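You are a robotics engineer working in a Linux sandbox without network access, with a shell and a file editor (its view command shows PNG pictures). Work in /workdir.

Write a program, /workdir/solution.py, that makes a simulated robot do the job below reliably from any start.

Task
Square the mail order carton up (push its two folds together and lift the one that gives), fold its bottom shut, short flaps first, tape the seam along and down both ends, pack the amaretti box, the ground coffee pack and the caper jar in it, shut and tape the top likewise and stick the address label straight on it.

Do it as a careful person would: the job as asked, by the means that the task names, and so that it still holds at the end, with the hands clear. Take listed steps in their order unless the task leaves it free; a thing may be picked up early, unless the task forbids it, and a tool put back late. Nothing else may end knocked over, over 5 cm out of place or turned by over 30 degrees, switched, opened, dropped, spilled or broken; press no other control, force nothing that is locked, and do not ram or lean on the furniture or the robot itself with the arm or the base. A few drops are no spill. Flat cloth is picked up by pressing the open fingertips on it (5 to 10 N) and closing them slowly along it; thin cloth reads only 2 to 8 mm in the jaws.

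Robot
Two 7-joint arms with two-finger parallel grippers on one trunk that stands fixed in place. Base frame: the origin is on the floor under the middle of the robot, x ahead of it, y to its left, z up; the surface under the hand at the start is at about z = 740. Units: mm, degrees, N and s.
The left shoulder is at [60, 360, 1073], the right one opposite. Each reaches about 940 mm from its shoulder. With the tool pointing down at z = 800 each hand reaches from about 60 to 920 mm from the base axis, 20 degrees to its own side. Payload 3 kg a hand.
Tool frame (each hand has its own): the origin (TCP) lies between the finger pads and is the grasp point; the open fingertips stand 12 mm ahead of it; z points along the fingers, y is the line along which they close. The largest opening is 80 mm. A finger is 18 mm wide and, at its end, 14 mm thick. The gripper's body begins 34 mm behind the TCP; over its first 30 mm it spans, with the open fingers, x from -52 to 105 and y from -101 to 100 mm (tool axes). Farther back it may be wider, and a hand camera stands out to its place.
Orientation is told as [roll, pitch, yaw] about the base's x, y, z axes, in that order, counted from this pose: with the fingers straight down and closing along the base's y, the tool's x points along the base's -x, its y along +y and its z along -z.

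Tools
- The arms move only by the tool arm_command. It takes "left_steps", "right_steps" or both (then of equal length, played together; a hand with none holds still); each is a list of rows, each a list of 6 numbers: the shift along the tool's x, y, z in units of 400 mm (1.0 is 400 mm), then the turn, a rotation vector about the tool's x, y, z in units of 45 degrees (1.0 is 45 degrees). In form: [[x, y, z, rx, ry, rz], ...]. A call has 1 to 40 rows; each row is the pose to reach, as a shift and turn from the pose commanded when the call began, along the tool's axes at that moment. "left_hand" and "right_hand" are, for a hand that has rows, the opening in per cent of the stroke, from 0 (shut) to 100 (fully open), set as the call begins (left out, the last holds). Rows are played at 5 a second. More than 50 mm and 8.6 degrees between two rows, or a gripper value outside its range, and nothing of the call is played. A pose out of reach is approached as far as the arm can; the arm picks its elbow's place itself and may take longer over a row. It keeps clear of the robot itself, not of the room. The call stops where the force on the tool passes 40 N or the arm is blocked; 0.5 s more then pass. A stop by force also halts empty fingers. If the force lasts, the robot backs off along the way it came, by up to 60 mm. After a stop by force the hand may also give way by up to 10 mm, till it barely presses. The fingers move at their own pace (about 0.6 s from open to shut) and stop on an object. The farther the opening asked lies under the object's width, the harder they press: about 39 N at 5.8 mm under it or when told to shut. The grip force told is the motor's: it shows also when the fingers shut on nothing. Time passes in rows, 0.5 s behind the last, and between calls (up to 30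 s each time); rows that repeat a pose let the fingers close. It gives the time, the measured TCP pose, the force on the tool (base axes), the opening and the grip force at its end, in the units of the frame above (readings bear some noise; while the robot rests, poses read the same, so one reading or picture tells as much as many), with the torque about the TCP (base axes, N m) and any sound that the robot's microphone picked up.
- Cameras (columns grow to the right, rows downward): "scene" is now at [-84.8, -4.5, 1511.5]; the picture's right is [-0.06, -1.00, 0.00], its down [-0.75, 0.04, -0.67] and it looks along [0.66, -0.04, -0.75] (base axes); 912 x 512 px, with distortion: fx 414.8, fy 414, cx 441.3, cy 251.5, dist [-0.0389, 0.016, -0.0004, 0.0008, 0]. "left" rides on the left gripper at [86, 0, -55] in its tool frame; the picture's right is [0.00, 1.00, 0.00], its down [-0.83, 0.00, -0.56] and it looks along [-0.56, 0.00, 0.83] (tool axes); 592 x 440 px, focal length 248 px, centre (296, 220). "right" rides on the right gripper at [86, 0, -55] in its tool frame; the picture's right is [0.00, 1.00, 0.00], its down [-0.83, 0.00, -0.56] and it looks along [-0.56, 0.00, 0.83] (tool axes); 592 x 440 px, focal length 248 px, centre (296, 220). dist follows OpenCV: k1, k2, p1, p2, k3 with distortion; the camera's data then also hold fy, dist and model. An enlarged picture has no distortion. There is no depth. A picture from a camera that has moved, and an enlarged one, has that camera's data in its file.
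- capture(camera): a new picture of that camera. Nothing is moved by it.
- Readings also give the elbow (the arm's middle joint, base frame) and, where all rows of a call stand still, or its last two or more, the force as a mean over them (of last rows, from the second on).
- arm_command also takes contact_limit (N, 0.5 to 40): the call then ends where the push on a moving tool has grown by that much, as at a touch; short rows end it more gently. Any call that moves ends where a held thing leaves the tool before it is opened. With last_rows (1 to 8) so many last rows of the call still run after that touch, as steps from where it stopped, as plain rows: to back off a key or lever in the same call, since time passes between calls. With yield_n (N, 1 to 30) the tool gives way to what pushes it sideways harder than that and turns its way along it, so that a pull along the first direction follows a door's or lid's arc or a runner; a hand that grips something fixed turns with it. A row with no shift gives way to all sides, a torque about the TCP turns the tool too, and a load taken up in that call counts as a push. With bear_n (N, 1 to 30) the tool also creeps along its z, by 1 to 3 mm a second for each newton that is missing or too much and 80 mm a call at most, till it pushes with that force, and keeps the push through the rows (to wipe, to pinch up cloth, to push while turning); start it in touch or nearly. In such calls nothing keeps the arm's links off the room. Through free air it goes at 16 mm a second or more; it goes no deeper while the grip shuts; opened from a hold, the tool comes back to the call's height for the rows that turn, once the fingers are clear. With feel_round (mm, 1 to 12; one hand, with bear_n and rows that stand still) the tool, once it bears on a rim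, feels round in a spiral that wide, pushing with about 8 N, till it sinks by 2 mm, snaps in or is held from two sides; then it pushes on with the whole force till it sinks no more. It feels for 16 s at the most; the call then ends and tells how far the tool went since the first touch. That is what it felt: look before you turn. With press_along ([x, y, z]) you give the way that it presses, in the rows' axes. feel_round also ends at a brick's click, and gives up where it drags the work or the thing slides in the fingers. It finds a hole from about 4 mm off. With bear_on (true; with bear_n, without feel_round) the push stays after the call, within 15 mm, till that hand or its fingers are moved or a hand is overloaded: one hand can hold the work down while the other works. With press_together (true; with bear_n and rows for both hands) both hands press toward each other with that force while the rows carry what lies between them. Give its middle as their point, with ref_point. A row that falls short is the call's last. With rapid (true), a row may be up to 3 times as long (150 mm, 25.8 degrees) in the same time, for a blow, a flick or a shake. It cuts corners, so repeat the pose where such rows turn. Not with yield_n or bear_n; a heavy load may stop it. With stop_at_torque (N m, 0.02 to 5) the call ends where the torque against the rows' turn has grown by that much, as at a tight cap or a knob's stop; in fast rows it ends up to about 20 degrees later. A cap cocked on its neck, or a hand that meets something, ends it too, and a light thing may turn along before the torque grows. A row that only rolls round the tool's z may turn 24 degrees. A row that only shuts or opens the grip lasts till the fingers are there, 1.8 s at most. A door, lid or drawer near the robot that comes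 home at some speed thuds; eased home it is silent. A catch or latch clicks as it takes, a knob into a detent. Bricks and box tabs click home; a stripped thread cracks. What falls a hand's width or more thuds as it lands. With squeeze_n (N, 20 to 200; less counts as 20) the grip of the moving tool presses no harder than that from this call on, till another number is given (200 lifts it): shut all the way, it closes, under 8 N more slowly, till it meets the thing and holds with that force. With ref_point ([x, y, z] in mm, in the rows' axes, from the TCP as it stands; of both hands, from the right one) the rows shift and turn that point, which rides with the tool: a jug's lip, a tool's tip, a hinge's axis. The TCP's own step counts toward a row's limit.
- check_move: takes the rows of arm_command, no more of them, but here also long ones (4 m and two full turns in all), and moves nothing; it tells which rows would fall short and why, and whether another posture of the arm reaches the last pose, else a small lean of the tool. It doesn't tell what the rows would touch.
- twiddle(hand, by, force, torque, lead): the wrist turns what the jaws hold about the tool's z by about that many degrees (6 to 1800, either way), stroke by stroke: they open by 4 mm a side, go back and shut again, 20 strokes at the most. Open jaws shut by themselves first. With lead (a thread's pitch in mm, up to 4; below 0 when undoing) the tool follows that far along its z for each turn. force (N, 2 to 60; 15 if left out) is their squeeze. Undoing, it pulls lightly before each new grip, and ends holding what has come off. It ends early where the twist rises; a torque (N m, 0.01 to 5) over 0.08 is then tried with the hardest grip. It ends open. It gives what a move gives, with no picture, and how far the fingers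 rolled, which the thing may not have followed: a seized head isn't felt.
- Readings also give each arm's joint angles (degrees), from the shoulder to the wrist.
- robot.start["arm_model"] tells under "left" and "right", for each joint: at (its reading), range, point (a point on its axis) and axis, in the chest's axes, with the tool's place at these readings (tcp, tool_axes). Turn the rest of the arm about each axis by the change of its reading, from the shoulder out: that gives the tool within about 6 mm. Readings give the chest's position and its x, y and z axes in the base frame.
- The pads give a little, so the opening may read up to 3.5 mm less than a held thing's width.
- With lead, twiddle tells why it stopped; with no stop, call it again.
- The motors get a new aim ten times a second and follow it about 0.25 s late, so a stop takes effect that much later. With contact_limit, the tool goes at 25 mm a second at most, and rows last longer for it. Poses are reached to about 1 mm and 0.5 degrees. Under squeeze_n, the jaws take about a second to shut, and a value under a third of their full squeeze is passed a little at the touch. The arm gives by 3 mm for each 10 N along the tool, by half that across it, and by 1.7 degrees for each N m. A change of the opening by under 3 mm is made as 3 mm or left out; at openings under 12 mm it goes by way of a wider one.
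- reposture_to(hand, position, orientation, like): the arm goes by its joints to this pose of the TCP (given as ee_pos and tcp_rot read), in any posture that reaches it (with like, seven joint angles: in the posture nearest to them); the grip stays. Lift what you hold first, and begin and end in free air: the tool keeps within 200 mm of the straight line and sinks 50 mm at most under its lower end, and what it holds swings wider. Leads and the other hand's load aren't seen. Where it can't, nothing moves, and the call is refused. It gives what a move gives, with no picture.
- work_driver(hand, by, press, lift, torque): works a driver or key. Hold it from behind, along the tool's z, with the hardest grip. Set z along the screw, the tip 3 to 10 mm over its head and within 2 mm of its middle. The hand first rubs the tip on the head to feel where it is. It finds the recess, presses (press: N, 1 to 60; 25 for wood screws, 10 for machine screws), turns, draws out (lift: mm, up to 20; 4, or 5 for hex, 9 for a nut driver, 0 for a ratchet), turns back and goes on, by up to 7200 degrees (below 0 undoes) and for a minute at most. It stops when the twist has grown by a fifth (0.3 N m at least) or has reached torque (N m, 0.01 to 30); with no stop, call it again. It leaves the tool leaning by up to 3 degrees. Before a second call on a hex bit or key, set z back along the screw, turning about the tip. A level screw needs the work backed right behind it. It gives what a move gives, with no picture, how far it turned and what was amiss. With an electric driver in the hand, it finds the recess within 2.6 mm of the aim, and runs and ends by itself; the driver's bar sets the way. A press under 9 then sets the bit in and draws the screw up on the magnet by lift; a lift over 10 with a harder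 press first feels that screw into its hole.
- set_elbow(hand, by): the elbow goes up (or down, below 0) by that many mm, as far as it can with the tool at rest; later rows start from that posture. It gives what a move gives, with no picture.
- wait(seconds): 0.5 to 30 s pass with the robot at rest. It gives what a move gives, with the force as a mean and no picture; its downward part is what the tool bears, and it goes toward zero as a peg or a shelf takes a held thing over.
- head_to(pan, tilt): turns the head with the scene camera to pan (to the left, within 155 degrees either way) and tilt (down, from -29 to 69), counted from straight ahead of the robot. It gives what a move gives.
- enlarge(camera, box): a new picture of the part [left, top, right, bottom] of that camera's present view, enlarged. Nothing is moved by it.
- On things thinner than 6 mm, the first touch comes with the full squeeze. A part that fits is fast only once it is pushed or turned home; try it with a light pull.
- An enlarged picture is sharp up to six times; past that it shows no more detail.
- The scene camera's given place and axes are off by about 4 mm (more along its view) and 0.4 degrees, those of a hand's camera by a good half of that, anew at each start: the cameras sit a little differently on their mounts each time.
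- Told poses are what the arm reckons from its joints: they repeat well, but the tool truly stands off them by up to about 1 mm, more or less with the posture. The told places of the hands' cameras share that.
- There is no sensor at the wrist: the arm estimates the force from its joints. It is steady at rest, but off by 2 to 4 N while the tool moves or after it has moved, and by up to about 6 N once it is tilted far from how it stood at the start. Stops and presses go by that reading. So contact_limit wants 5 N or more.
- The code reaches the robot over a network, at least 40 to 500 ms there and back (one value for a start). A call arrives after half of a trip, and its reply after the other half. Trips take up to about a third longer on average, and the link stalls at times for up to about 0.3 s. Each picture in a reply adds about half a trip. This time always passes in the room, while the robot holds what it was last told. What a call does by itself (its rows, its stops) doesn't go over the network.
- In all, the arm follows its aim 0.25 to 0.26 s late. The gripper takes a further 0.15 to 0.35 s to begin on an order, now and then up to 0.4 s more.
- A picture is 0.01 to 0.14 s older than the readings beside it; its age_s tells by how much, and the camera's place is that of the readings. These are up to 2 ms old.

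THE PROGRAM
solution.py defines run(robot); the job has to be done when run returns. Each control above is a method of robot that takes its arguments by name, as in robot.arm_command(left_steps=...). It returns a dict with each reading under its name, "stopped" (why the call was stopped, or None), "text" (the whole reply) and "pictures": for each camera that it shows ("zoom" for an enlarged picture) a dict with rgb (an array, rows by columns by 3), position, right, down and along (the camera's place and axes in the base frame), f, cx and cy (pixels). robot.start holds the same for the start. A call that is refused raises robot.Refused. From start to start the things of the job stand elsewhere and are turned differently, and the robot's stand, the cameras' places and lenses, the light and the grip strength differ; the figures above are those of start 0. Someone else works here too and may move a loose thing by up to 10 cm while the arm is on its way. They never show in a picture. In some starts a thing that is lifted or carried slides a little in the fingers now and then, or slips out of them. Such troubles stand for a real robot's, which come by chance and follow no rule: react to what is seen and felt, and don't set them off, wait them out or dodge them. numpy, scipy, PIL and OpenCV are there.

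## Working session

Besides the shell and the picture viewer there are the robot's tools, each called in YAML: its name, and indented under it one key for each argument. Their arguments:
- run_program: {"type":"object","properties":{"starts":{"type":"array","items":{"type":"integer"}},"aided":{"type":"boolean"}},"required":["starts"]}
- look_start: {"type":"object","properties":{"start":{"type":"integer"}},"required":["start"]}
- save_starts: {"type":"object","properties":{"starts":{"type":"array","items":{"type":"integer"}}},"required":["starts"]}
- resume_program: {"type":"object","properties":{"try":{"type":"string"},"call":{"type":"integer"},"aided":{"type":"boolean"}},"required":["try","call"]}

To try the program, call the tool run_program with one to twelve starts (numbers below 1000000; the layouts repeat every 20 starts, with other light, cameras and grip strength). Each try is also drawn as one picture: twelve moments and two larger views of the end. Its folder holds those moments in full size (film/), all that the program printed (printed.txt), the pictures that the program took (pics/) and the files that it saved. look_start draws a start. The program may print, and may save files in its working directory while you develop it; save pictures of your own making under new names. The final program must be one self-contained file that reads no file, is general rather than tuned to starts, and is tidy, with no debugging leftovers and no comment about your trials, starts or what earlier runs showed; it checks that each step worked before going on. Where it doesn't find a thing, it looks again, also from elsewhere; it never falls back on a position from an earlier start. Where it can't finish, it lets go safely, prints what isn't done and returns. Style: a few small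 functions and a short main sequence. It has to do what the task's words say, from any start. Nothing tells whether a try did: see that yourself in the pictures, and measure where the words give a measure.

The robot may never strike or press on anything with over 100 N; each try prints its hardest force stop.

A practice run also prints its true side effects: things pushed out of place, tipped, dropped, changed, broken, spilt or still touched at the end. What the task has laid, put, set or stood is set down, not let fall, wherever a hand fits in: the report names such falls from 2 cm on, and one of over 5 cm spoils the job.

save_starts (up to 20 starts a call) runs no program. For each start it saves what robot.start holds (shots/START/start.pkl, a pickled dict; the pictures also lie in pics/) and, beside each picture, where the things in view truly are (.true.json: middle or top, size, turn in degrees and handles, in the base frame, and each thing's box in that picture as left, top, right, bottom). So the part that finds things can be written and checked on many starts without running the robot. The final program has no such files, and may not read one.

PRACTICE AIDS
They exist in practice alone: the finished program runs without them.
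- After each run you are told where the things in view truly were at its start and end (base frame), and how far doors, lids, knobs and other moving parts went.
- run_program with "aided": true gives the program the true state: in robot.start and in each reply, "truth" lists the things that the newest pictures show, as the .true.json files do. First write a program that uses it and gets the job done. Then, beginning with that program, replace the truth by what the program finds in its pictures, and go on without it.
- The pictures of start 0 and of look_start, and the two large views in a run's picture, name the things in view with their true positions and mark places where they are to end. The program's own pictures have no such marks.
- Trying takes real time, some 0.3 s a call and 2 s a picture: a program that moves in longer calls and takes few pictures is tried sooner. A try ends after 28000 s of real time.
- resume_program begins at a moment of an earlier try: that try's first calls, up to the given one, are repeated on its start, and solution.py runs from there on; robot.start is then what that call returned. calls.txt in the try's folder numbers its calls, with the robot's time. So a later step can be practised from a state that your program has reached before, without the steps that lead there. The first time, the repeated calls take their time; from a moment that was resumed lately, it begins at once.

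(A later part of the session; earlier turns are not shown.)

```bash
cd /workdir; cat src/b_vision.py src/d_plan.py
```

```text
# ---------------------------------------------------------------- vision

ANY = (-9, 9)
CARD, TAPE = ((0.08, 0.29), (-0.52, -0.15), ANY), ((0.27, 0.7), (-9, -0.52), ANY)
COLOURS = {  # ranges of log(red/green), log(blue/green) and log(brightness), each against the table's grey
    "card": [CARD],
    "tape": [TAPE],
    "carton": [CARD, TAPE],
    "red": [((0.55, 9), (-0.45, 9), ANY), ((0.2, 9), (-0.07, 9), (0, 9))],  # plain, and under glare
    "green": [((-9, -0.13), (-0.6, 0.1), ANY)],
    "gold": [((0.08, 0.36), (-9, -0.52), ANY)],
    "white": [((-0.12, 0.12), (-0.2, 0.15), (0.72, 9))],
    "table": [((-0.08, 0.08), (-0.1, 0.1), (-0.7, 0.6))],
}
FINGER_ROW = 280  # in a hand's picture, the fingers show below this row


class Picture:
    """A camera's picture with its colour cast taken out."""

    def __init__(self, data, on_hand):
        self.origin = np.array(data["position"], float)
        self.axes = np.array([data["right"], data["down"], data["along"]], float)
        self.lens = np.array([[data["f"], 0, data["cx"]], [0, data.get("fy") or data["f"], data["cy"]], [0, 0, 1]])
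        rgb = np.ascontiguousarray(data["rgb"][:, :, :3])
        if data.get("dist") is not None:
            rgb = cv2.undistort(rgb, self.lens, np.array(data["dist"], float))
        red, green, blue = np.moveaxis(np.log(cv2.GaussianBlur(rgb.astype(np.float32), (0, 0), 0.8) + 4), 2, 0)
        tones = np.dstack([red - green, blue - green, green])
        samples = tones[::4, ::4].reshape(-1, 3)
        samples = samples[(samples[:, 2] > 3.3) & (samples[:, 2] < 4.8)]
        grey = np.array([0.05, -0.05, 4.2])
        for radius in (0.2, 0.12, 0.08, 0.05):
            near = samples[distance(samples[:, :2], grey[:2]) < radius]
            grey = np.median(near, axis=0) if len(near) else grey
        self.tones = tones - grey
        self.open = np.ones(green.shape, bool)
        self.open[FINGER_ROW:] = not on_hand
        self.print_size = 7 if on_hand else 3

    def mask(self, colour):
        return np.any([cv2.inRange(self.tones, *np.transpose(ranges).astype(float)) for ranges in COLOURS[colour]], axis=0)

    def carton_mask(self, filled):
        """Card and tape; filled: with the goods or the label that they enclose."""
        mask = self.mask("carton").astype(np.uint8)
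        outlines = cv2.findContours(cv2.medianBlur(mask, 3), cv2.RETR_EXTERNAL, cv2.CHAIN_APPROX_SIMPLE)[0]
        return (cv2.drawContours(mask, outlines, -1, 1, cv2.FILLED) if filled else mask) > 0

    def pixels(self, points):
        seen = (points - self.origin) @ self.axes.T @ self.lens.T
        return seen[:, :2] / np.maximum(seen[:, 2:], 20)

    def tones_at(self, points):
        return cv2.remap(self.tones, self.pixels(points).astype(np.float32)[None], None, cv2.INTER_NEAREST)[0]

    def shows(self, colour, points):
        """Tells for each of these points whether the picture has the colour there."""
        pixels = self.pixels(points).astype(np.float32)[None]
        return cv2.remap(self.mask(colour).astype(np.uint8), pixels, None, cv2.INTER_NEAREST)[0] > 0

    def points(self, pixels, up):
        """Where these pixels lie, if that is so high over the table."""
        rays = np.c_[pixels, np.ones(len(pixels))] @ np.linalg.inv(self.lens).T @ self.axes
        return self.origin + rays * ((TABLE + up - self.origin[2]) / np.minimum(rays[:, 2:], -0.05))

    def draw(self, parts, place):
        canvas = np.zeros(self.open.shape, np.uint8)
        for part in parts:
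            corners = np.round(self.pixels(place.world(part)) * 16).astype(np.int32)
            cv2.fillConvexPoly(canvas, cv2.convexHull(corners), 1, shift=4)
        return canvas

    def blobs(self, colour):
        """The convex outlines of the patches of a colour, largest first. Pale print counts with a patch."""
        mask = self.mask(colour).astype(np.uint8)
        if colour in ("red", "green"):
            reach = np.ones((self.print_size,) * 2)
            mask |= cv2.dilate(cv2.medianBlur(mask, 3), reach) & (self.tones[:, :, 2] > 0.6) & ~self.mask("card")
            mask = cv2.morphologyEx(mask, cv2.MORPH_CLOSE, reach)
        mask = cv2.medianBlur(mask, 3)
        outlines = cv2.findContours(mask, cv2.RETR_EXTERNAL, cv2.CHAIN_APPROX_NONE)[0]
        return sorted((cv2.convexHull(o)[:, 0] for o in outlines if len(o) > 12), key=cv2.contourArea, reverse=True)

    def footprint(self, outline, up):
        """The place, length and width of the least rectangle round an outline at that height."""
        (x, y), (length, width), yaw = cv2.minAreaRect(self.points(outline, up)[:, :2].astype(np.float32))
        if width > length:
            length, width, yaw = width, length, yaw + 90
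        return Place(x, y, wrap(yaw, 180)), length, width

    def filled(self, outlines):
        canvas = np.zeros(self.open.shape, np.uint8)
        for outline in outlines:
            cv2.fillConvexPoly(canvas, outline, 1)
        return canvas > 0

    def fit(self, mask, shape, place, angles=(), step=8.0):
        """Shifts, turns and folds shape(*angles) till it covers the mask best. Gives place, angles and the match."""
        gain = cv2.GaussianBlur(np.where(mask, 1, -1).astype(np.float32), (0, 0), 1.5) * self.open

        def drawn(values):
            return self.draw(shape(*values[3:]), Place(*values[:3]))

        def score(values):
            return gain[drawn(values) > 0].sum()

        values = np.array([place.x, place.y, place.yaw, *angles], float)
        best = score(values)
        moves = np.diag([1, 1] + [0.6] * (len(values) - 2))
        while step > 0.2:
            before = best
            for move in (*moves, *-moves):
                while (trial := score(values + step * move)) > best:
                    values, best = values + step * move, trial
            step = step if best > before else step / 2
        inside = drawn(values)
        near = (cv2.dilate(inside, np.ones((15, 15))) > 0) & self.open
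        match = (mask & (inside > 0))[near].sum() / max((mask | (inside > 0))[near].sum(), 1)
        return Place(*values[:3]), values[3:], match


def find_block(picture, colour, parts, wanted):
    """The place of a one-coloured convex thing, among the patches that wanted(place) accepts; or None."""
    found = []
    low, high = parts[0].min(axis=0), parts[0].max(axis=0)
    for outline in picture.blobs(colour):
        place, length, width = picture.footprint(outline, (low[2] + high[2]) / 2)
        if wanted(place) and 0.7 < length / (high - low)[0] < 1.9 and 0.7 < width / (high - low)[1] < 2.6:
            mask = picture.filled([outline])
            found += [picture.fit(mask, lambda: parts, place.moved(yaw=yaw)) for yaw in (0, 60, -60)]
    place, _, match = max(found, key=lambda fit: fit[2], default=(None, None, 0))
    return Place(place.x, place.y, wrap(place.yaw, 180)) if match > 0.72 else None


def find_good(picture, name, wanted):
    return find_block(picture, GOODS[name][0], good_shape(name), wanted)


def find_label(picture, wanted, up=75):
    return find_block(picture, "white", label_shape(up), wanted)


def find_gun(picture, wanted):
    found = []
    outlines = [o for o in picture.blobs("red") if wanted(picture.footprint(o, 30)[0])]
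    for outline in outlines:
        hub, length, width = picture.footprint(outline, 56)
        if 42 < width and length < 95:
            for yaw in range(-60, 61, 30):
                guess = Place(hub.x, hub.y, yaw).moved(-37, -10)
                found.append(picture.fit(picture.filled(outlines), lambda: GUN_SHAPE, guess))
    place, _, match = max(found, key=lambda fit: fit[2], default=(None, None, 0))
    return place if match > 0.72 else None


def find_flat_carton(picture, wanted):
    for outline in picture.blobs("card"):
        place, length, width = picture.footprint(outline, 8)
        if wanted(place) and abs(length - 375) < 50 and abs(width - 262) < 50:
            place = Place(place.x, place.y, wrap(place.yaw, 180, 80))
            place, _, match = picture.fit(picture.mask("card"), lambda: lying_shape(2), place)
            if match > 0.8:
                return place
    return None


def find_table(picture):
    """The x of the table's front edge, the y of its left one, and points along the foot of the leaflet behind."""
    xs, ys = np.arange(200, 1200, 4), np.arange(-700, 700, 4)
    pixels = picture.pixels(block(xs, ys, [TABLE])).astype(np.float32).reshape(len(xs), len(ys), 2)

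    def plan(colour):
        mask = cv2.remap(picture.mask(colour).astype(np.uint8), pixels, None, cv2.INTER_NEAREST)
        return cv2.morphologyEx(mask, cv2.MORPH_OPEN, np.ones((5, 5)))

    _, patches, sizes, _ = cv2.connectedComponentsWithStats(plan("table"))
    top = patches == 1 + sizes[1:, cv2.CC_STAT_AREA].argmax()
    front = np.median(xs[top[:, abs(ys) < 300].argmax(axis=0)]) + 10
    left = np.median(ys[::-1][top[abs(xs - front - 200) < 150, ::-1].argmax(axis=1)]) - 10
    paper = plan("white") * (xs > front + 340)[:, None]
    paper[-1] = 1
    return front, left, np.c_[xs[paper.argmax(axis=0)], ys, np.full(len(ys), TABLE)][(ys < 0)][::4]


# ---------------------------------------------------------------- where things are, and where to work

SHOULDER = {LEFT: (60, 360), RIGHT: (60, -360)}
REACH = 775  # from the shoulder, with the fingers down
CARRY = 230  # the TCP's height over the table with goods in the hand


@dataclass
class Bench:
    """What is known of the table and the things on it."""
    front: float
    left: float
    leaflet: np.ndarray
    carton: Place
    gun: Place
    label: Place
    goods: dict
    spot: Place = None  # where the carton is closed
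    upright: bool = False  # it stands on its taped bottom

    @property
    def rim(self):
        """The height of the upper flaps' creases."""
        return WALL if self.upright else FLAP + WALL

    def feeder_points(self):
        return self.label.world(np.r_[patch((-42, 85), (-60, 60)), patch((-57, -42), (-38, 38))])

    def gun_points(self):
        parts = disc(54, [0], 36, 10), patch((-153, -22), (-28, -6)), patch((90, 153), (-62, -15))
        return self.gun.world(np.concatenate(parts))

    def low_points(self, without):
        """The feeder and the other goods."""
        others = [good_points(name, place) for name, place in self.goods.items() if name != without]
        return np.concatenate([self.feeder_points(), *others])


def good_points(name, place):
    length, width, _ = GOODS[name][1]
    if name == "caper jar":
        return place.world(disc(width / 2, [0]))
    return place.world(patch((-length / 2, length / 2), (-width / 2, width / 2)))


def spare_reach(hand, place, along=0, across=0):
    return REACH - distance(place.world((along, across, 0))[:2], SHOULDER[hand])


def within_reach(hand, place, up):
    """The place itself, or the nearest one that the hand can get over at that height."""
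    way, limit = place.xy - SHOULDER[hand], np.sqrt((REACH - 56) ** 2 - (up - 100) ** 2) + 75
    return Place(*(SHOULDER[hand] + way * min(1, limit / np.linalg.norm(way))), place.yaw)


def search(finder, what, robot, hand, near, up):
    """Finds a thing with a hand's camera: from over where it should be, then from round about."""
    for along, across in ((0, 0), (-90, 0), (0, 110), (0, -110), (60, 0)):
        with suppress(OutOfReach):
            robot.move(hand, within_reach(hand, near.moved(along, across), up).pose(0, 0, up))
            if (found := finder(robot.picture(hand))) is not None:
                return found
    raise Trouble(f"the {what} is not to be seen")


def within(place, radius):
    return lambda other: distance(other.xy, place.xy) < radius


def sight_flat_carton(robot, near, yaw=0):
    def finder(picture):
        return find_flat_carton(picture, within(near, 200))
    return search(finder, "flat carton", robot, RIGHT, Place(near.x, near.y, yaw).moved(-10), 370)


def calibrate(robot, near):
    """Sights the flat carton from opposite sides: half the difference is the error of the right hand's camera."""
    first = sight_flat_carton(robot, near)
    second = sight_flat_carton(robot, first, yaw=180)
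    error = np.r_[first.xy - second.xy, 0] / 2
    require(np.linalg.norm(error) < 10, "the flat carton has been moved")
    robot.camera_error[RIGHT] += error @ DOWN
    return Place(*(first.xy - error[:2]), first.yaw)


def sight_shape(robot, bench, shape, angles, up):
    """Fits shape(*angles) to the carton from that high over it. Keeps its place and gives the angles."""
    def finder(picture):
        place, fitted, match = picture.fit(picture.carton_mask(bench.upright), shape, bench.carton, angles, step=16)
        return (place, fitted) if match > 0.76 else None
    bench.carton, fitted = search(finder, "carton", robot, RIGHT, Place(bench.carton.x - 20, bench.carton.y), up)
    return fitted


def sight_carton(robot, bench, shear=90, short=0, long=0):
    """Measures the standing carton, starting from these angles of its walls and upper flaps."""
    def shape(*angles):
        return carton_shape(*angles, bench.upright)
    return sight_shape(robot, bench, shape, (shear, short, long), bench.rim + 285)


def survey(robot):
    """Looks the table over with the head's camera, whose aim is checked by a hand's."""
    for pan, tilt in ((-10, 48), (-20, 42), (5, 42)):
        robot.rest(LEFT, RIGHT)
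        robot.call("head_to", pan=pan, tilt=tilt)
        picture = robot.picture("scene")
        front, left, _ = find_table(picture)

        def on_table(place):
            return front < place.x < front + 620 and -1000 < place.y < left

        rough = find_flat_carton(picture, on_table)
        if rough is None:
            continue
        carton = calibrate(robot, rough)
        rays = [place.world(8 * Z) - picture.origin for place in (rough, carton)]
        error = np.cross(*rays) / np.prod(np.linalg.norm(rays, axis=1))
        picture.axes = picture.axes @ Rotation.from_rotvec(error).as_matrix().T
        goods = {name: find_good(picture, name, lambda place: on_table(place) and place.y > carton.y) for name in GOODS}
        gun = find_gun(picture, lambda place: on_table(place) and place.y < carton.y)
        label = find_label(picture, on_table)
        if None not in (gun, label, *goods.values()):
            return Bench(*find_table(picture), carton, gun, label, goods)
    raise Trouble("not all the things of the job are to be seen")


def choose_spot(bench):
    """A place for the carton with room round it, that both arms and the tape gun can work."""
    feeder, gun = bench.feeder_points(), bench.gun_points()

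    def merit(spot):
        room = min(spare_reach(LEFT, spot, 53, 15), spare_reach(LEFT, spot, 0, -43),
                   558 - spare_reach(RIGHT, spot, -332, -195), spare_reach(RIGHT, spot, 189) + 25,  # to work both ends
                   spot.x - bench.front - 90,
                   gap(bench.leaflet, spot, (-165, 165), (-120, 120)),
                   gap(feeder, spot, (-115, 115), (-215, 215)), gap(feeder, spot, (0, 190), (-40, 40)),
                   gap(gun, spot, (-100, 100), (-190, 190)))
        return min(room, 12) - 0.04 * distance(spot.xy, (555, -170))

    return max((Place(x, y, np.clip((640 - x) / 6, 0, 18)) for x in range(480, 660, 5) for y in range(-260, -40, 5)), key=merit)


def opening_zones(start, flat):
    """The rectangles that the flat carton slides through, and that the hands need at its folds."""
    slide = [(place, (-188, 188), (-134, 134)) for place in between(start, flat, 5)[1:]]
    hands = [(flat, sorted((side * 185, side * out)), (-half, half))
             for side in (1, -1) for out, half in ((245, 103), (322, 15))]
    return slide + hands


def choose_flat_place(bench, tolerance):
    """Where the flat carton has room to be opened and stood up; its own place if that is nearly as good."""
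    start = bench.carton
    fixed = np.concatenate([bench.feeder_points(), bench.gun_points(), bench.leaflet])

    def merit(flat):
        room = min(spare_reach(LEFT, flat, 205) + 20, spare_reach(LEFT, flat) + 75, spare_reach(LEFT, flat, 0, 111) + 20,
                   flat.x - bench.front - 80, flat.x - 505, 3 * (35 - abs(flat.yaw - 87)))
        if room > -10:
            room = min(room, *(gap(fixed, *zone) for zone in opening_zones(start, flat)))
        return min(room, 25) - 0.01 * distance(flat.xy, (570, -215)) - 0.1 * abs(flat.yaw - 90)

    places = (Place(x, y, yaw) for x in range(510, 680, 15) for y in range(-345, -60, 15) for yaw in range(60, 116, 5))
    best = max(places, key=merit)
    return start if merit(start) > min(merit(best) - tolerance, 10) else best


def grasp_room(bench, name, grasp, boxed):
    """The room for a hand at this grasp; boxed: with the open carton at its spot."""
    half = GOODS[name][1][1] / 2 + 33
    room = gap(bench.low_points(name), grasp, (-9, 9), (-half, half))
    if boxed:
        carton = bench.spot.world(patch((-118, 118), (-143, 143)))
        room = min(room, gap(carton, grasp, (-20, 20), (-101, 101)), gap(carton, grasp, (-110, 54), (-16, 16)))
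    return room


def choose_grasp(bench, name, hand, boxed):
    """The best place for the hand over one of the goods, and the room it has."""
    place, is_round = bench.goods[name], name == "caper jar"
    yaws = [yaw for yaw in place.yaw + np.arange(-360, 361, 15 if is_round else 180) if -200 < SIDE[hand] * yaw < 45]
    shifts = [0] if boxed or is_round else range(-36, 37, 6)
    best = max((Place(*place.moved(shift).xy, yaw) for shift in shifts for yaw in yaws),
               key=lambda grasp: min(grasp_room(bench, name, grasp, boxed), 15)
               - 0.15 * distance(grasp.xy, place.xy) - 0.01 * abs(SIDE[hand] * grasp.yaw + 45))
    return best, grasp_room(bench, name, best, boxed)


def choose_hand(place):
    return LEFT if spare_reach(LEFT, place) > min(spare_reach(RIGHT, place), -5) else RIGHT


def choose_parking(bench, name, hand, zones):
    """A free place for one of the goods, out of these zones."""
    others = bench.low_points(name)

    def merit(place):
        own = good_points(name, place)
        room = min(spare_reach(LEFT, place) - 40, spare_reach(hand, place) + 15,
                   place.x - bench.front - 60, bench.left - place.y - 60,
                   grasp_room(bench, name, place, True), gap(others, place, (-70, 70), (-70, 70)),
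                   gap(bench.leaflet, place, (-130, 130), (-130, 130)), *(gap(own, *zone) for zone in zones))
        return min(room, 25) - 0.02 * distance(place.xy, bench.goods[name].xy)

    return max((Place(x, y, yaw) for x in range(400, 800, 30) for y in range(40, 420, 30) for yaw in (0, -90)), key=merit)
```

```bash
cd /workdir; sed -n 1,300p src/e_steps.py
```

```text
# ---------------------------------------------------------------- the goods

def sight_good(robot, bench, name, hand):
    def finder(picture):
        return find_good(picture, name, within(bench.goods[name], 260))
    bench.goods[name] = search(finder, name, robot, hand, Place(*bench.goods[name].xy, -20 * SIDE[hand]), CARRY + 20)


def pick_good(robot, bench, name, hand, boxed):
    """Takes one of the goods by its top. Gives the grasp and the TCP's height in it."""
    _, width, height = GOODS[name][1]
    sight_good(robot, bench, name, hand)
    grasp, _ = choose_grasp(bench, name, hand, boxed)
    robot.move(hand, within_reach(hand, grasp, CARRY).pose(0, 0, CARRY), grasp.pose(0, 0, height + 80), grip=width + 16)
    seen = find_good(robot.picture(hand), name, within(bench.goods[name], 20))
    require(seen is not None, f"the {name} has been moved")
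    bench.goods[name] = seen
    grasp, _ = choose_grasp(bench, name, hand, boxed)
    over_feeder = gap(bench.feeder_points(), grasp, (-20, 20), (-101, 101)) < 8
    up = max(height + TIP - 16, 46 * over_feeder)
    robot.move(hand, grasp.pose(0, 0, height + 45))
    require(not robot.move(hand, grasp.pose(0, 0, up), step=5, contact_limit=10), f"something is in the way of the {name}")
    require(abs(robot.grip(0, hand, squeeze_n=20) - width) < 18, f"the fingers missed the {name}")
    robot.move(hand, grasp.pose(0, 0, up + 30), step=10)
    return grasp, up


def carry_good(robot, bench, name, hand, *poses, **options):
    """Moves with one of the goods, and keeps track of where it is in case that it slips out."""
    try:
        robot.move(hand, *poses, **options)
    finally:
        bench.goods[name] = Place(*robot.aim[hand][0][:2])


def park_good(robot, bench, name, zones):
    hand = choose_hand(bench.goods[name])
    grasp, up = pick_good(robot, bench, name, hand, boxed=False)
    place = choose_parking(bench, name, hand, zones)
    there = Place(place.x, place.y, SIDE[hand] * place.yaw).moved(-grasp.local(bench.goods[name].world(0 * Z))[0])
    carry_good(robot, bench, name, hand, grasp.pose(0, 0, up + 88), there.pose(0, 0, up + 88), there.pose(0, 0, up + 15), step=30)
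    robot.move(hand, there.pose(0, 0, up), step=4, contact_limit=8)
    bench.goods[name] = Place(place.x, place.y, wrap(place.yaw, 180))
    robot.grip(robot.read(hand, "opening") + 12, hand)
    robot.shift(hand, 70 * Z, step=12)
    robot.rest(hand)


def make_room(robot, bench):
    """Puts aside those goods that the carton would meet, and slides the flat carton to where it can be opened."""
    def in_the_way(name):
        points = good_points(name, bench.goods[name])
        room = choose_grasp(bench, name, LEFT, True)[1], spare_reach(LEFT, bench.goods[name])
        return min(*room, *(gap(points, *zone) for zone in zones)) < 6

    bench.spot = choose_spot(bench)
    unmoved = list(GOODS)
    for tolerance in range(1, 12):
        bench.carton = sight_flat_carton(robot, bench.carton)
        flat = choose_flat_place(bench, tolerance)
        zones = opening_zones(bench.carton, flat) + [(bench.carton, (-188, 188), (-134, 134))]
        zones += [(place, (-190, 190), (-125, 125)) for place in between(flat, Place(*bench.spot.xy, 90), 4)]
        if waiting := list(filter(in_the_way, unmoved)):
            name = max(waiting, key=lambda name: choose_grasp(bench, name, LEFT, False)[1])
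            robot.rest(RIGHT)
            attempt(park_good, robot, bench, name, zones)
            unmoved.remove(name)
        elif flat == bench.carton:
            return
        else:
            slide_flat_carton(robot, bench.carton, flat.moved(yaw=0.15 * (flat.yaw - bench.carton.yaw)))
            bench.carton = flat
    raise Trouble("the flat carton won't slide")


# ---------------------------------------------------------------- setting the carton up

def slide_flat_carton(robot, start, end):
    """Presses on the carton and moves it in small loops, in which it follows the fingers' turn."""
    robot.move(RIGHT, start.pose(-20, 0, 150), start.pose(-20, 0, 40), grip=78)
    robot.move(RIGHT, start.pose(-20, 0, 10), step=3, contact_limit=6)
    up = robot.aim[RIGHT][0][2] - TABLE
    loops = [place.pose(-20 + 8 * sin(45 * k), 8 - 8 * cos(45 * k), up) for k, place in enumerate(between(start, end, 33))]
    robot.move(RIGHT, *loops[:1] * 5, *loops, step=20, bear_n=10)
    robot.shift(RIGHT, 80 * Z, step=20)


def open_carton(robot, bench):
    """Pushes the two folds together and lifts the right one, till the creases keep the carton ajar."""
    catch = 6.3  # the height at which the right fingertips' edge gets between the two layers

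    def at_fold(hand, out, angle, up=0):
        if hand == LEFT:
            lean = np.interp(angle, (35, 50), (10, 24))
            return from_side(frame, hand, 0, out, 0.7 + 9 * sin(lean) + up, lean)
        return from_side(frame, hand, 0, out - 152 * (cos(2) - cos(angle)), catch + 152 * (sin(angle) - sin(2)) + up, 10)

    for _ in range(6):
        bench.carton = sight_flat_carton(robot, bench.carton)
        frame = bench.carton.moved(yaw=-90)
        robot.both(at_fold, (204, 2, 300), (204, 2, 75), grip=60)
        robot.both(at_fold, (204, 2, 18), step=12)
        robot.both(at_fold, (204, 2), (190, 2), (190, 9), (184, 9), step=2.5)
        robot.both(at_fold, (184, 12), (186, 16), (190, 25), (192, 35), step=6)
        push = (robot.force(LEFT) - robot.read(RIGHT, "ft_force")) @ frame.axes[:, 1] / 2
        if 3 < push < 17:
            break
        robot.both(at_fold, (190, 20), (190, 4), (204, 4), step=6)
        robot.both(at_fold, (215, 4, 300))
        robot.rest(LEFT)
        catch += 0.9 if push > 9 else -0.9
    else:
        raise Trouble("the carton's fold does not give")
    robot.both(at_fold, *[(192, angle) for angle in (*range(38, 83, 4), *range(76, 39, -6))], step=11)
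    robot.both(at_fold, (206, 36), step=4)
    robot.both(at_fold, (215, 36, 120), step=20)
    robot.rest(LEFT)
    bench.carton = bench.carton.moved(11)
    shear, = sight_shape(robot, bench, lying_shape, [30], 360)
    require(shear > 18, "the carton fell flat again")


def stand_carton_up(robot, bench):
    """Lifts the carton by its upper bottom flap and stands it at the spot, bottom up."""
    shear, = sight_shape(robot, bench, lying_shape, [30], 360)
    lying, standing = bench.carton, Place(*bench.spot.xy, 90)
    up = 2 * WIDTH * sin(shear) + 6
    robot.rest(RIGHT)

    def pinch(place, across, up, lean):
        return place.pose(-5, across, up, yaw=180, roll=-lean)

    robot.move(LEFT, pinch(lying, 140, 260, 25), pinch(lying, 171, up + 54, 55), grip=48)
    robot.move(LEFT, pinch(lying, 159, up + 9, 55), pinch(lying, 117, up, 55), step=12)
    require(robot.grip(0, LEFT, squeeze_n=200) > 1, "the fingers missed the flap")
    back = -WIDTH * sin(shear)
    over = within_reach(LEFT, lying, 268)
    robot.move(LEFT, pinch(lying, 111, up + 74, 45), pinch(over, 0, 268, 0), pinch(standing, back, 268, 0), step=12)
    robot.move(LEFT, pinch(standing, back, 249, 0), step=4)
    robot.grip(30, LEFT)
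    robot.shift(LEFT, 60 * Z, step=15)
    robot.rest(LEFT)
    bench.carton = standing
    sight_carton(robot, bench, 28)


def square_carton(robot, bench):
    """Shears the carton past square by its short flaps and back, so that it stays square."""
    start, _, _ = sight_carton(robot, bench, 28)
    first = bench.carton
    inset = 15 * cos(start)  # towards the blunt corners, where a finger has room

    def pinch(hand, shear, up, aside=0):
        place = Place(first.x, first.y, first.yaw - (shear - start) / 7)
        flap = place.moved(SIDE[hand] * (LENGTH - 1), 0, shear + 180)
        return flap.pose(SIDE[hand] * inset, SIDE[hand] * aside, up)

    robot.both(pinch, (start, 320, 3), grip=24)
    robot.both(pinch, (start, 285, 3), step=20)
    require(not robot.both(pinch, (start, 243, 3), step=5, contact_limit=8), "a finger met the edge of a flap")
    robot.both(pinch, (start, 243), grip=0)
    require(robot.grip(0, LEFT, RIGHT, squeeze_n=200) > 1, "the fingers missed a short flap")
    robot.both(pinch, *[(shear, 255) for shear in (*np.linspace(start, 140, 20), *np.linspace(135, 90, 9))], step=10)
    robot.both(pinch, (90, 245), step=4)
    robot.grip(30, LEFT, RIGHT)
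    robot.both(pinch, (90, 320), step=20)
    robot.rest(LEFT)
    bench.carton = first.moved(yaw=(start - 90) / 7)
    require(sight_carton(robot, bench)[0] > 76, "the carton did not stay square")


def turn_carton_to_spot(robot, bench):
    """Takes the carton by its near long flap and sets it on the spot, its seam pointing at the robot."""
    shear, _, _ = sight_carton(robot, bench)
    robot.rest(RIGHT)
    spring_back = WIDTH * (cos(80) - cos(shear))  # of its walls, once it hangs
    there = bench.spot.moved(spring_back, yaw=2 - 2 * left_hands_end(bench))  # folding the short flaps turns it back

    def pinch(place, up):
        return place.pose(WIDTH * cos(shear), WIDTH * sin(shear), up, yaw=180)

    robot.move(LEFT, pinch(bench.carton, 320), grip=30)
    robot.move(LEFT, pinch(bench.carton, 245), step=10)
    require(robot.grip(0, LEFT) > 1, "the fingers missed the long flap")
    robot.move(LEFT, pinch(bench.carton, 263), pinch(there, 263), step=8)
    robot.move(LEFT, pinch(there, 247), step=4)
    robot.grip(30, LEFT)
    robot.shift(LEFT, 60 * Z, step=15)
    robot.rest(LEFT)
    bench.carton = bench.spot
    sight_carton(robot, bench, 80)
    require(distance(bench.carton.xy, bench.spot.xy) < 15 and abs(bench.carton.yaw - there.yaw) < 6, "the carton is off its spot")


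# ---------------------------------------------------------------- flaps

def left_hands_end(bench):
    """1 if the left hand reaches the carton's far end, else -1."""
    return 1 if spare_reach(LEFT, bench.spot, 189) > -50 else -1


def stroke_short_flaps(robot, bench, deep):
    """Each hand's inner finger strokes one short flap in; deep: far enough for it to stay below level."""
    def stroke(hand, end, up, out=3):
        return from_side(bench.carton, hand, left_hands_end(bench) * SIDE[hand] * (end + 54), out, bench.rim - 4 + up, 18)

    robot.both(stroke, (130, 130, 120), (130, 105), grip=80)
    robot.both(stroke, (130, 42), step=20)
    inside = [(68, -3), (72, -28), (80, -37), (92, -37)] if deep else [(64, -12)]
    robot.both(stroke, (90, 46), (70, 31), (62, 10), *inside, step=6)
    robot.both(stroke, *[(70, -33), (66, -18)] * deep, (64, 30), step=8)
    robot.both(stroke, (90, 110), (90, 130, 150), step=25)


def on_long_flap(box, hand, rim, fold):
    """The pose that holds that side's long flap folded in so far, pushing from outside."""
    radius, clear = np.clip(56 - fold / 4, 45, 56), 2 + 9 * abs(cos(40 + fold))
    out, up = WIDTH - radius * sin(fold) + clear * cos(fold), radius * cos(fold) + clear * sin(fold)
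    return from_side(box, hand, 0, out, rim + up, 40)


def release_long_flaps(robot, bench):
    box, rim = bench.carton, bench.rim
    robot.both(lambda hand, fold: on_long_flap(box, hand, rim, fold), *[(fold,) for fold in range(80, 19, -10)], step=12)
    robot.both(lambda hand: from_side(box, hand, 0, 130, rim + 120, 40), (), step=20)
    robot.rest(LEFT)
    require(sight_carton(robot, bench, short=90, long=40)[2] > 25, "the long flaps sprang back")


def fold_short_bottom_flaps(robot, bench):
    sight_carton(robot, bench, 80)
    stroke_short_flaps(robot, bench, deep=True)
    robot.rest(LEFT)
    shear, short, _ = sight_carton(robot, bench, short=95)
    require(short > 75 and abs(shear - 90) < 7, "the short flaps did not stay down")


def fold_long_bottom_flaps(robot, bench):
    sight_carton(robot, bench, short=95)
    box, rim = bench.carton, bench.rim
    robot.both(lambda hand: from_side(box, hand, 0, 140, rim + 130, 40), (), grip=80)
    robot.both(lambda hand: from_side(box, hand, 0, 100, rim + 58, 40), (), step=25)
    robot.both(lambda hand, fold: on_long_flap(box, hand, rim, fold), *[(fold,) for fold in range(0, 93, 4)], step=6)
    release_long_flaps(robot, bench)


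def splay_top(robot, bench):
    """Creases the long top flaps outward, so that a hand can reach into the carton."""
    sight_carton(robot, bench)
    box = bench.carton

    def inside(hand, out, up):
        return from_side(box, hand, 0, out, WALL + up, 25)

    def arc(angle):
        clear = 2 + 9 * abs(cos(angle - 25))
        return WIDTH + 58 * sin(angle) - clear * cos(angle), 58 * cos(angle) + clear * sin(angle)

    robot.both(inside, (170, 150), grip=40)
    robot.both(inside, (130, 130), (52, 100), step=25)
    robot.both(inside, (52, 58), *map(arc, range(0, 106, 5)), step=7)
    robot.both(inside, *map(arc, range(100, 39, -10)), (120, 130), step=15)
    robot.rest(LEFT)
    require(sight_carton(robot, bench, long=-52)[2] < -35, "the long flaps sprang back")


def fold_top(robot, bench):
    """The left hand's body keeps the short flaps down till the first long flap covers them."""
    sight_carton(robot, bench, long=-52)
    box = bench.carton
    stroke_short_flaps(robot, bench, deep=False)

    def push(hand, *folds):
        robot.move(hand, *[on_long_flap(box, hand, WALL, fold) for fold in folds], step=6)

    def get_under(hand):
        robot.move(hand, from_side(box, hand, 0, 190, 220, 40), from_side(box, hand, 0, 175, 130, 40), step=20, grip=80)

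    robot.move(LEFT, box.pose(0, 35, 220, yaw=-90), grip=0)
    robot.move(LEFT, box.pose(0, 35, 130, yaw=-90), step=15)
    robot.move(LEFT, box.pose(0, 35, 74, yaw=-90), step=4)
    get_under(RIGHT)
    push(RIGHT, *range(-70, 41, 5))
    robot.move(LEFT, box.pose(0, 45, 100, yaw=-90), box.pose(0, 55, 220, yaw=-90), step=10)
    push(RIGHT, *range(45, 96, 5))
    get_under(LEFT)
    push(LEFT, *range(-70, 96, 5))
    release_long_flaps(robot, bench)


# ---------------------------------------------------------------- tape

GUN_GRIP = (-40, -16, 29)  # where the handle is held, in the lying gun's coordinates
ROLLER = np.array([181, 34, 0])  # from the roller's axis to there: along the handle, and towards the roll


def propped(pose):
    """The pose pitched so that the handle's end lies against the hand, and the gun can't swing in the fingers."""
```

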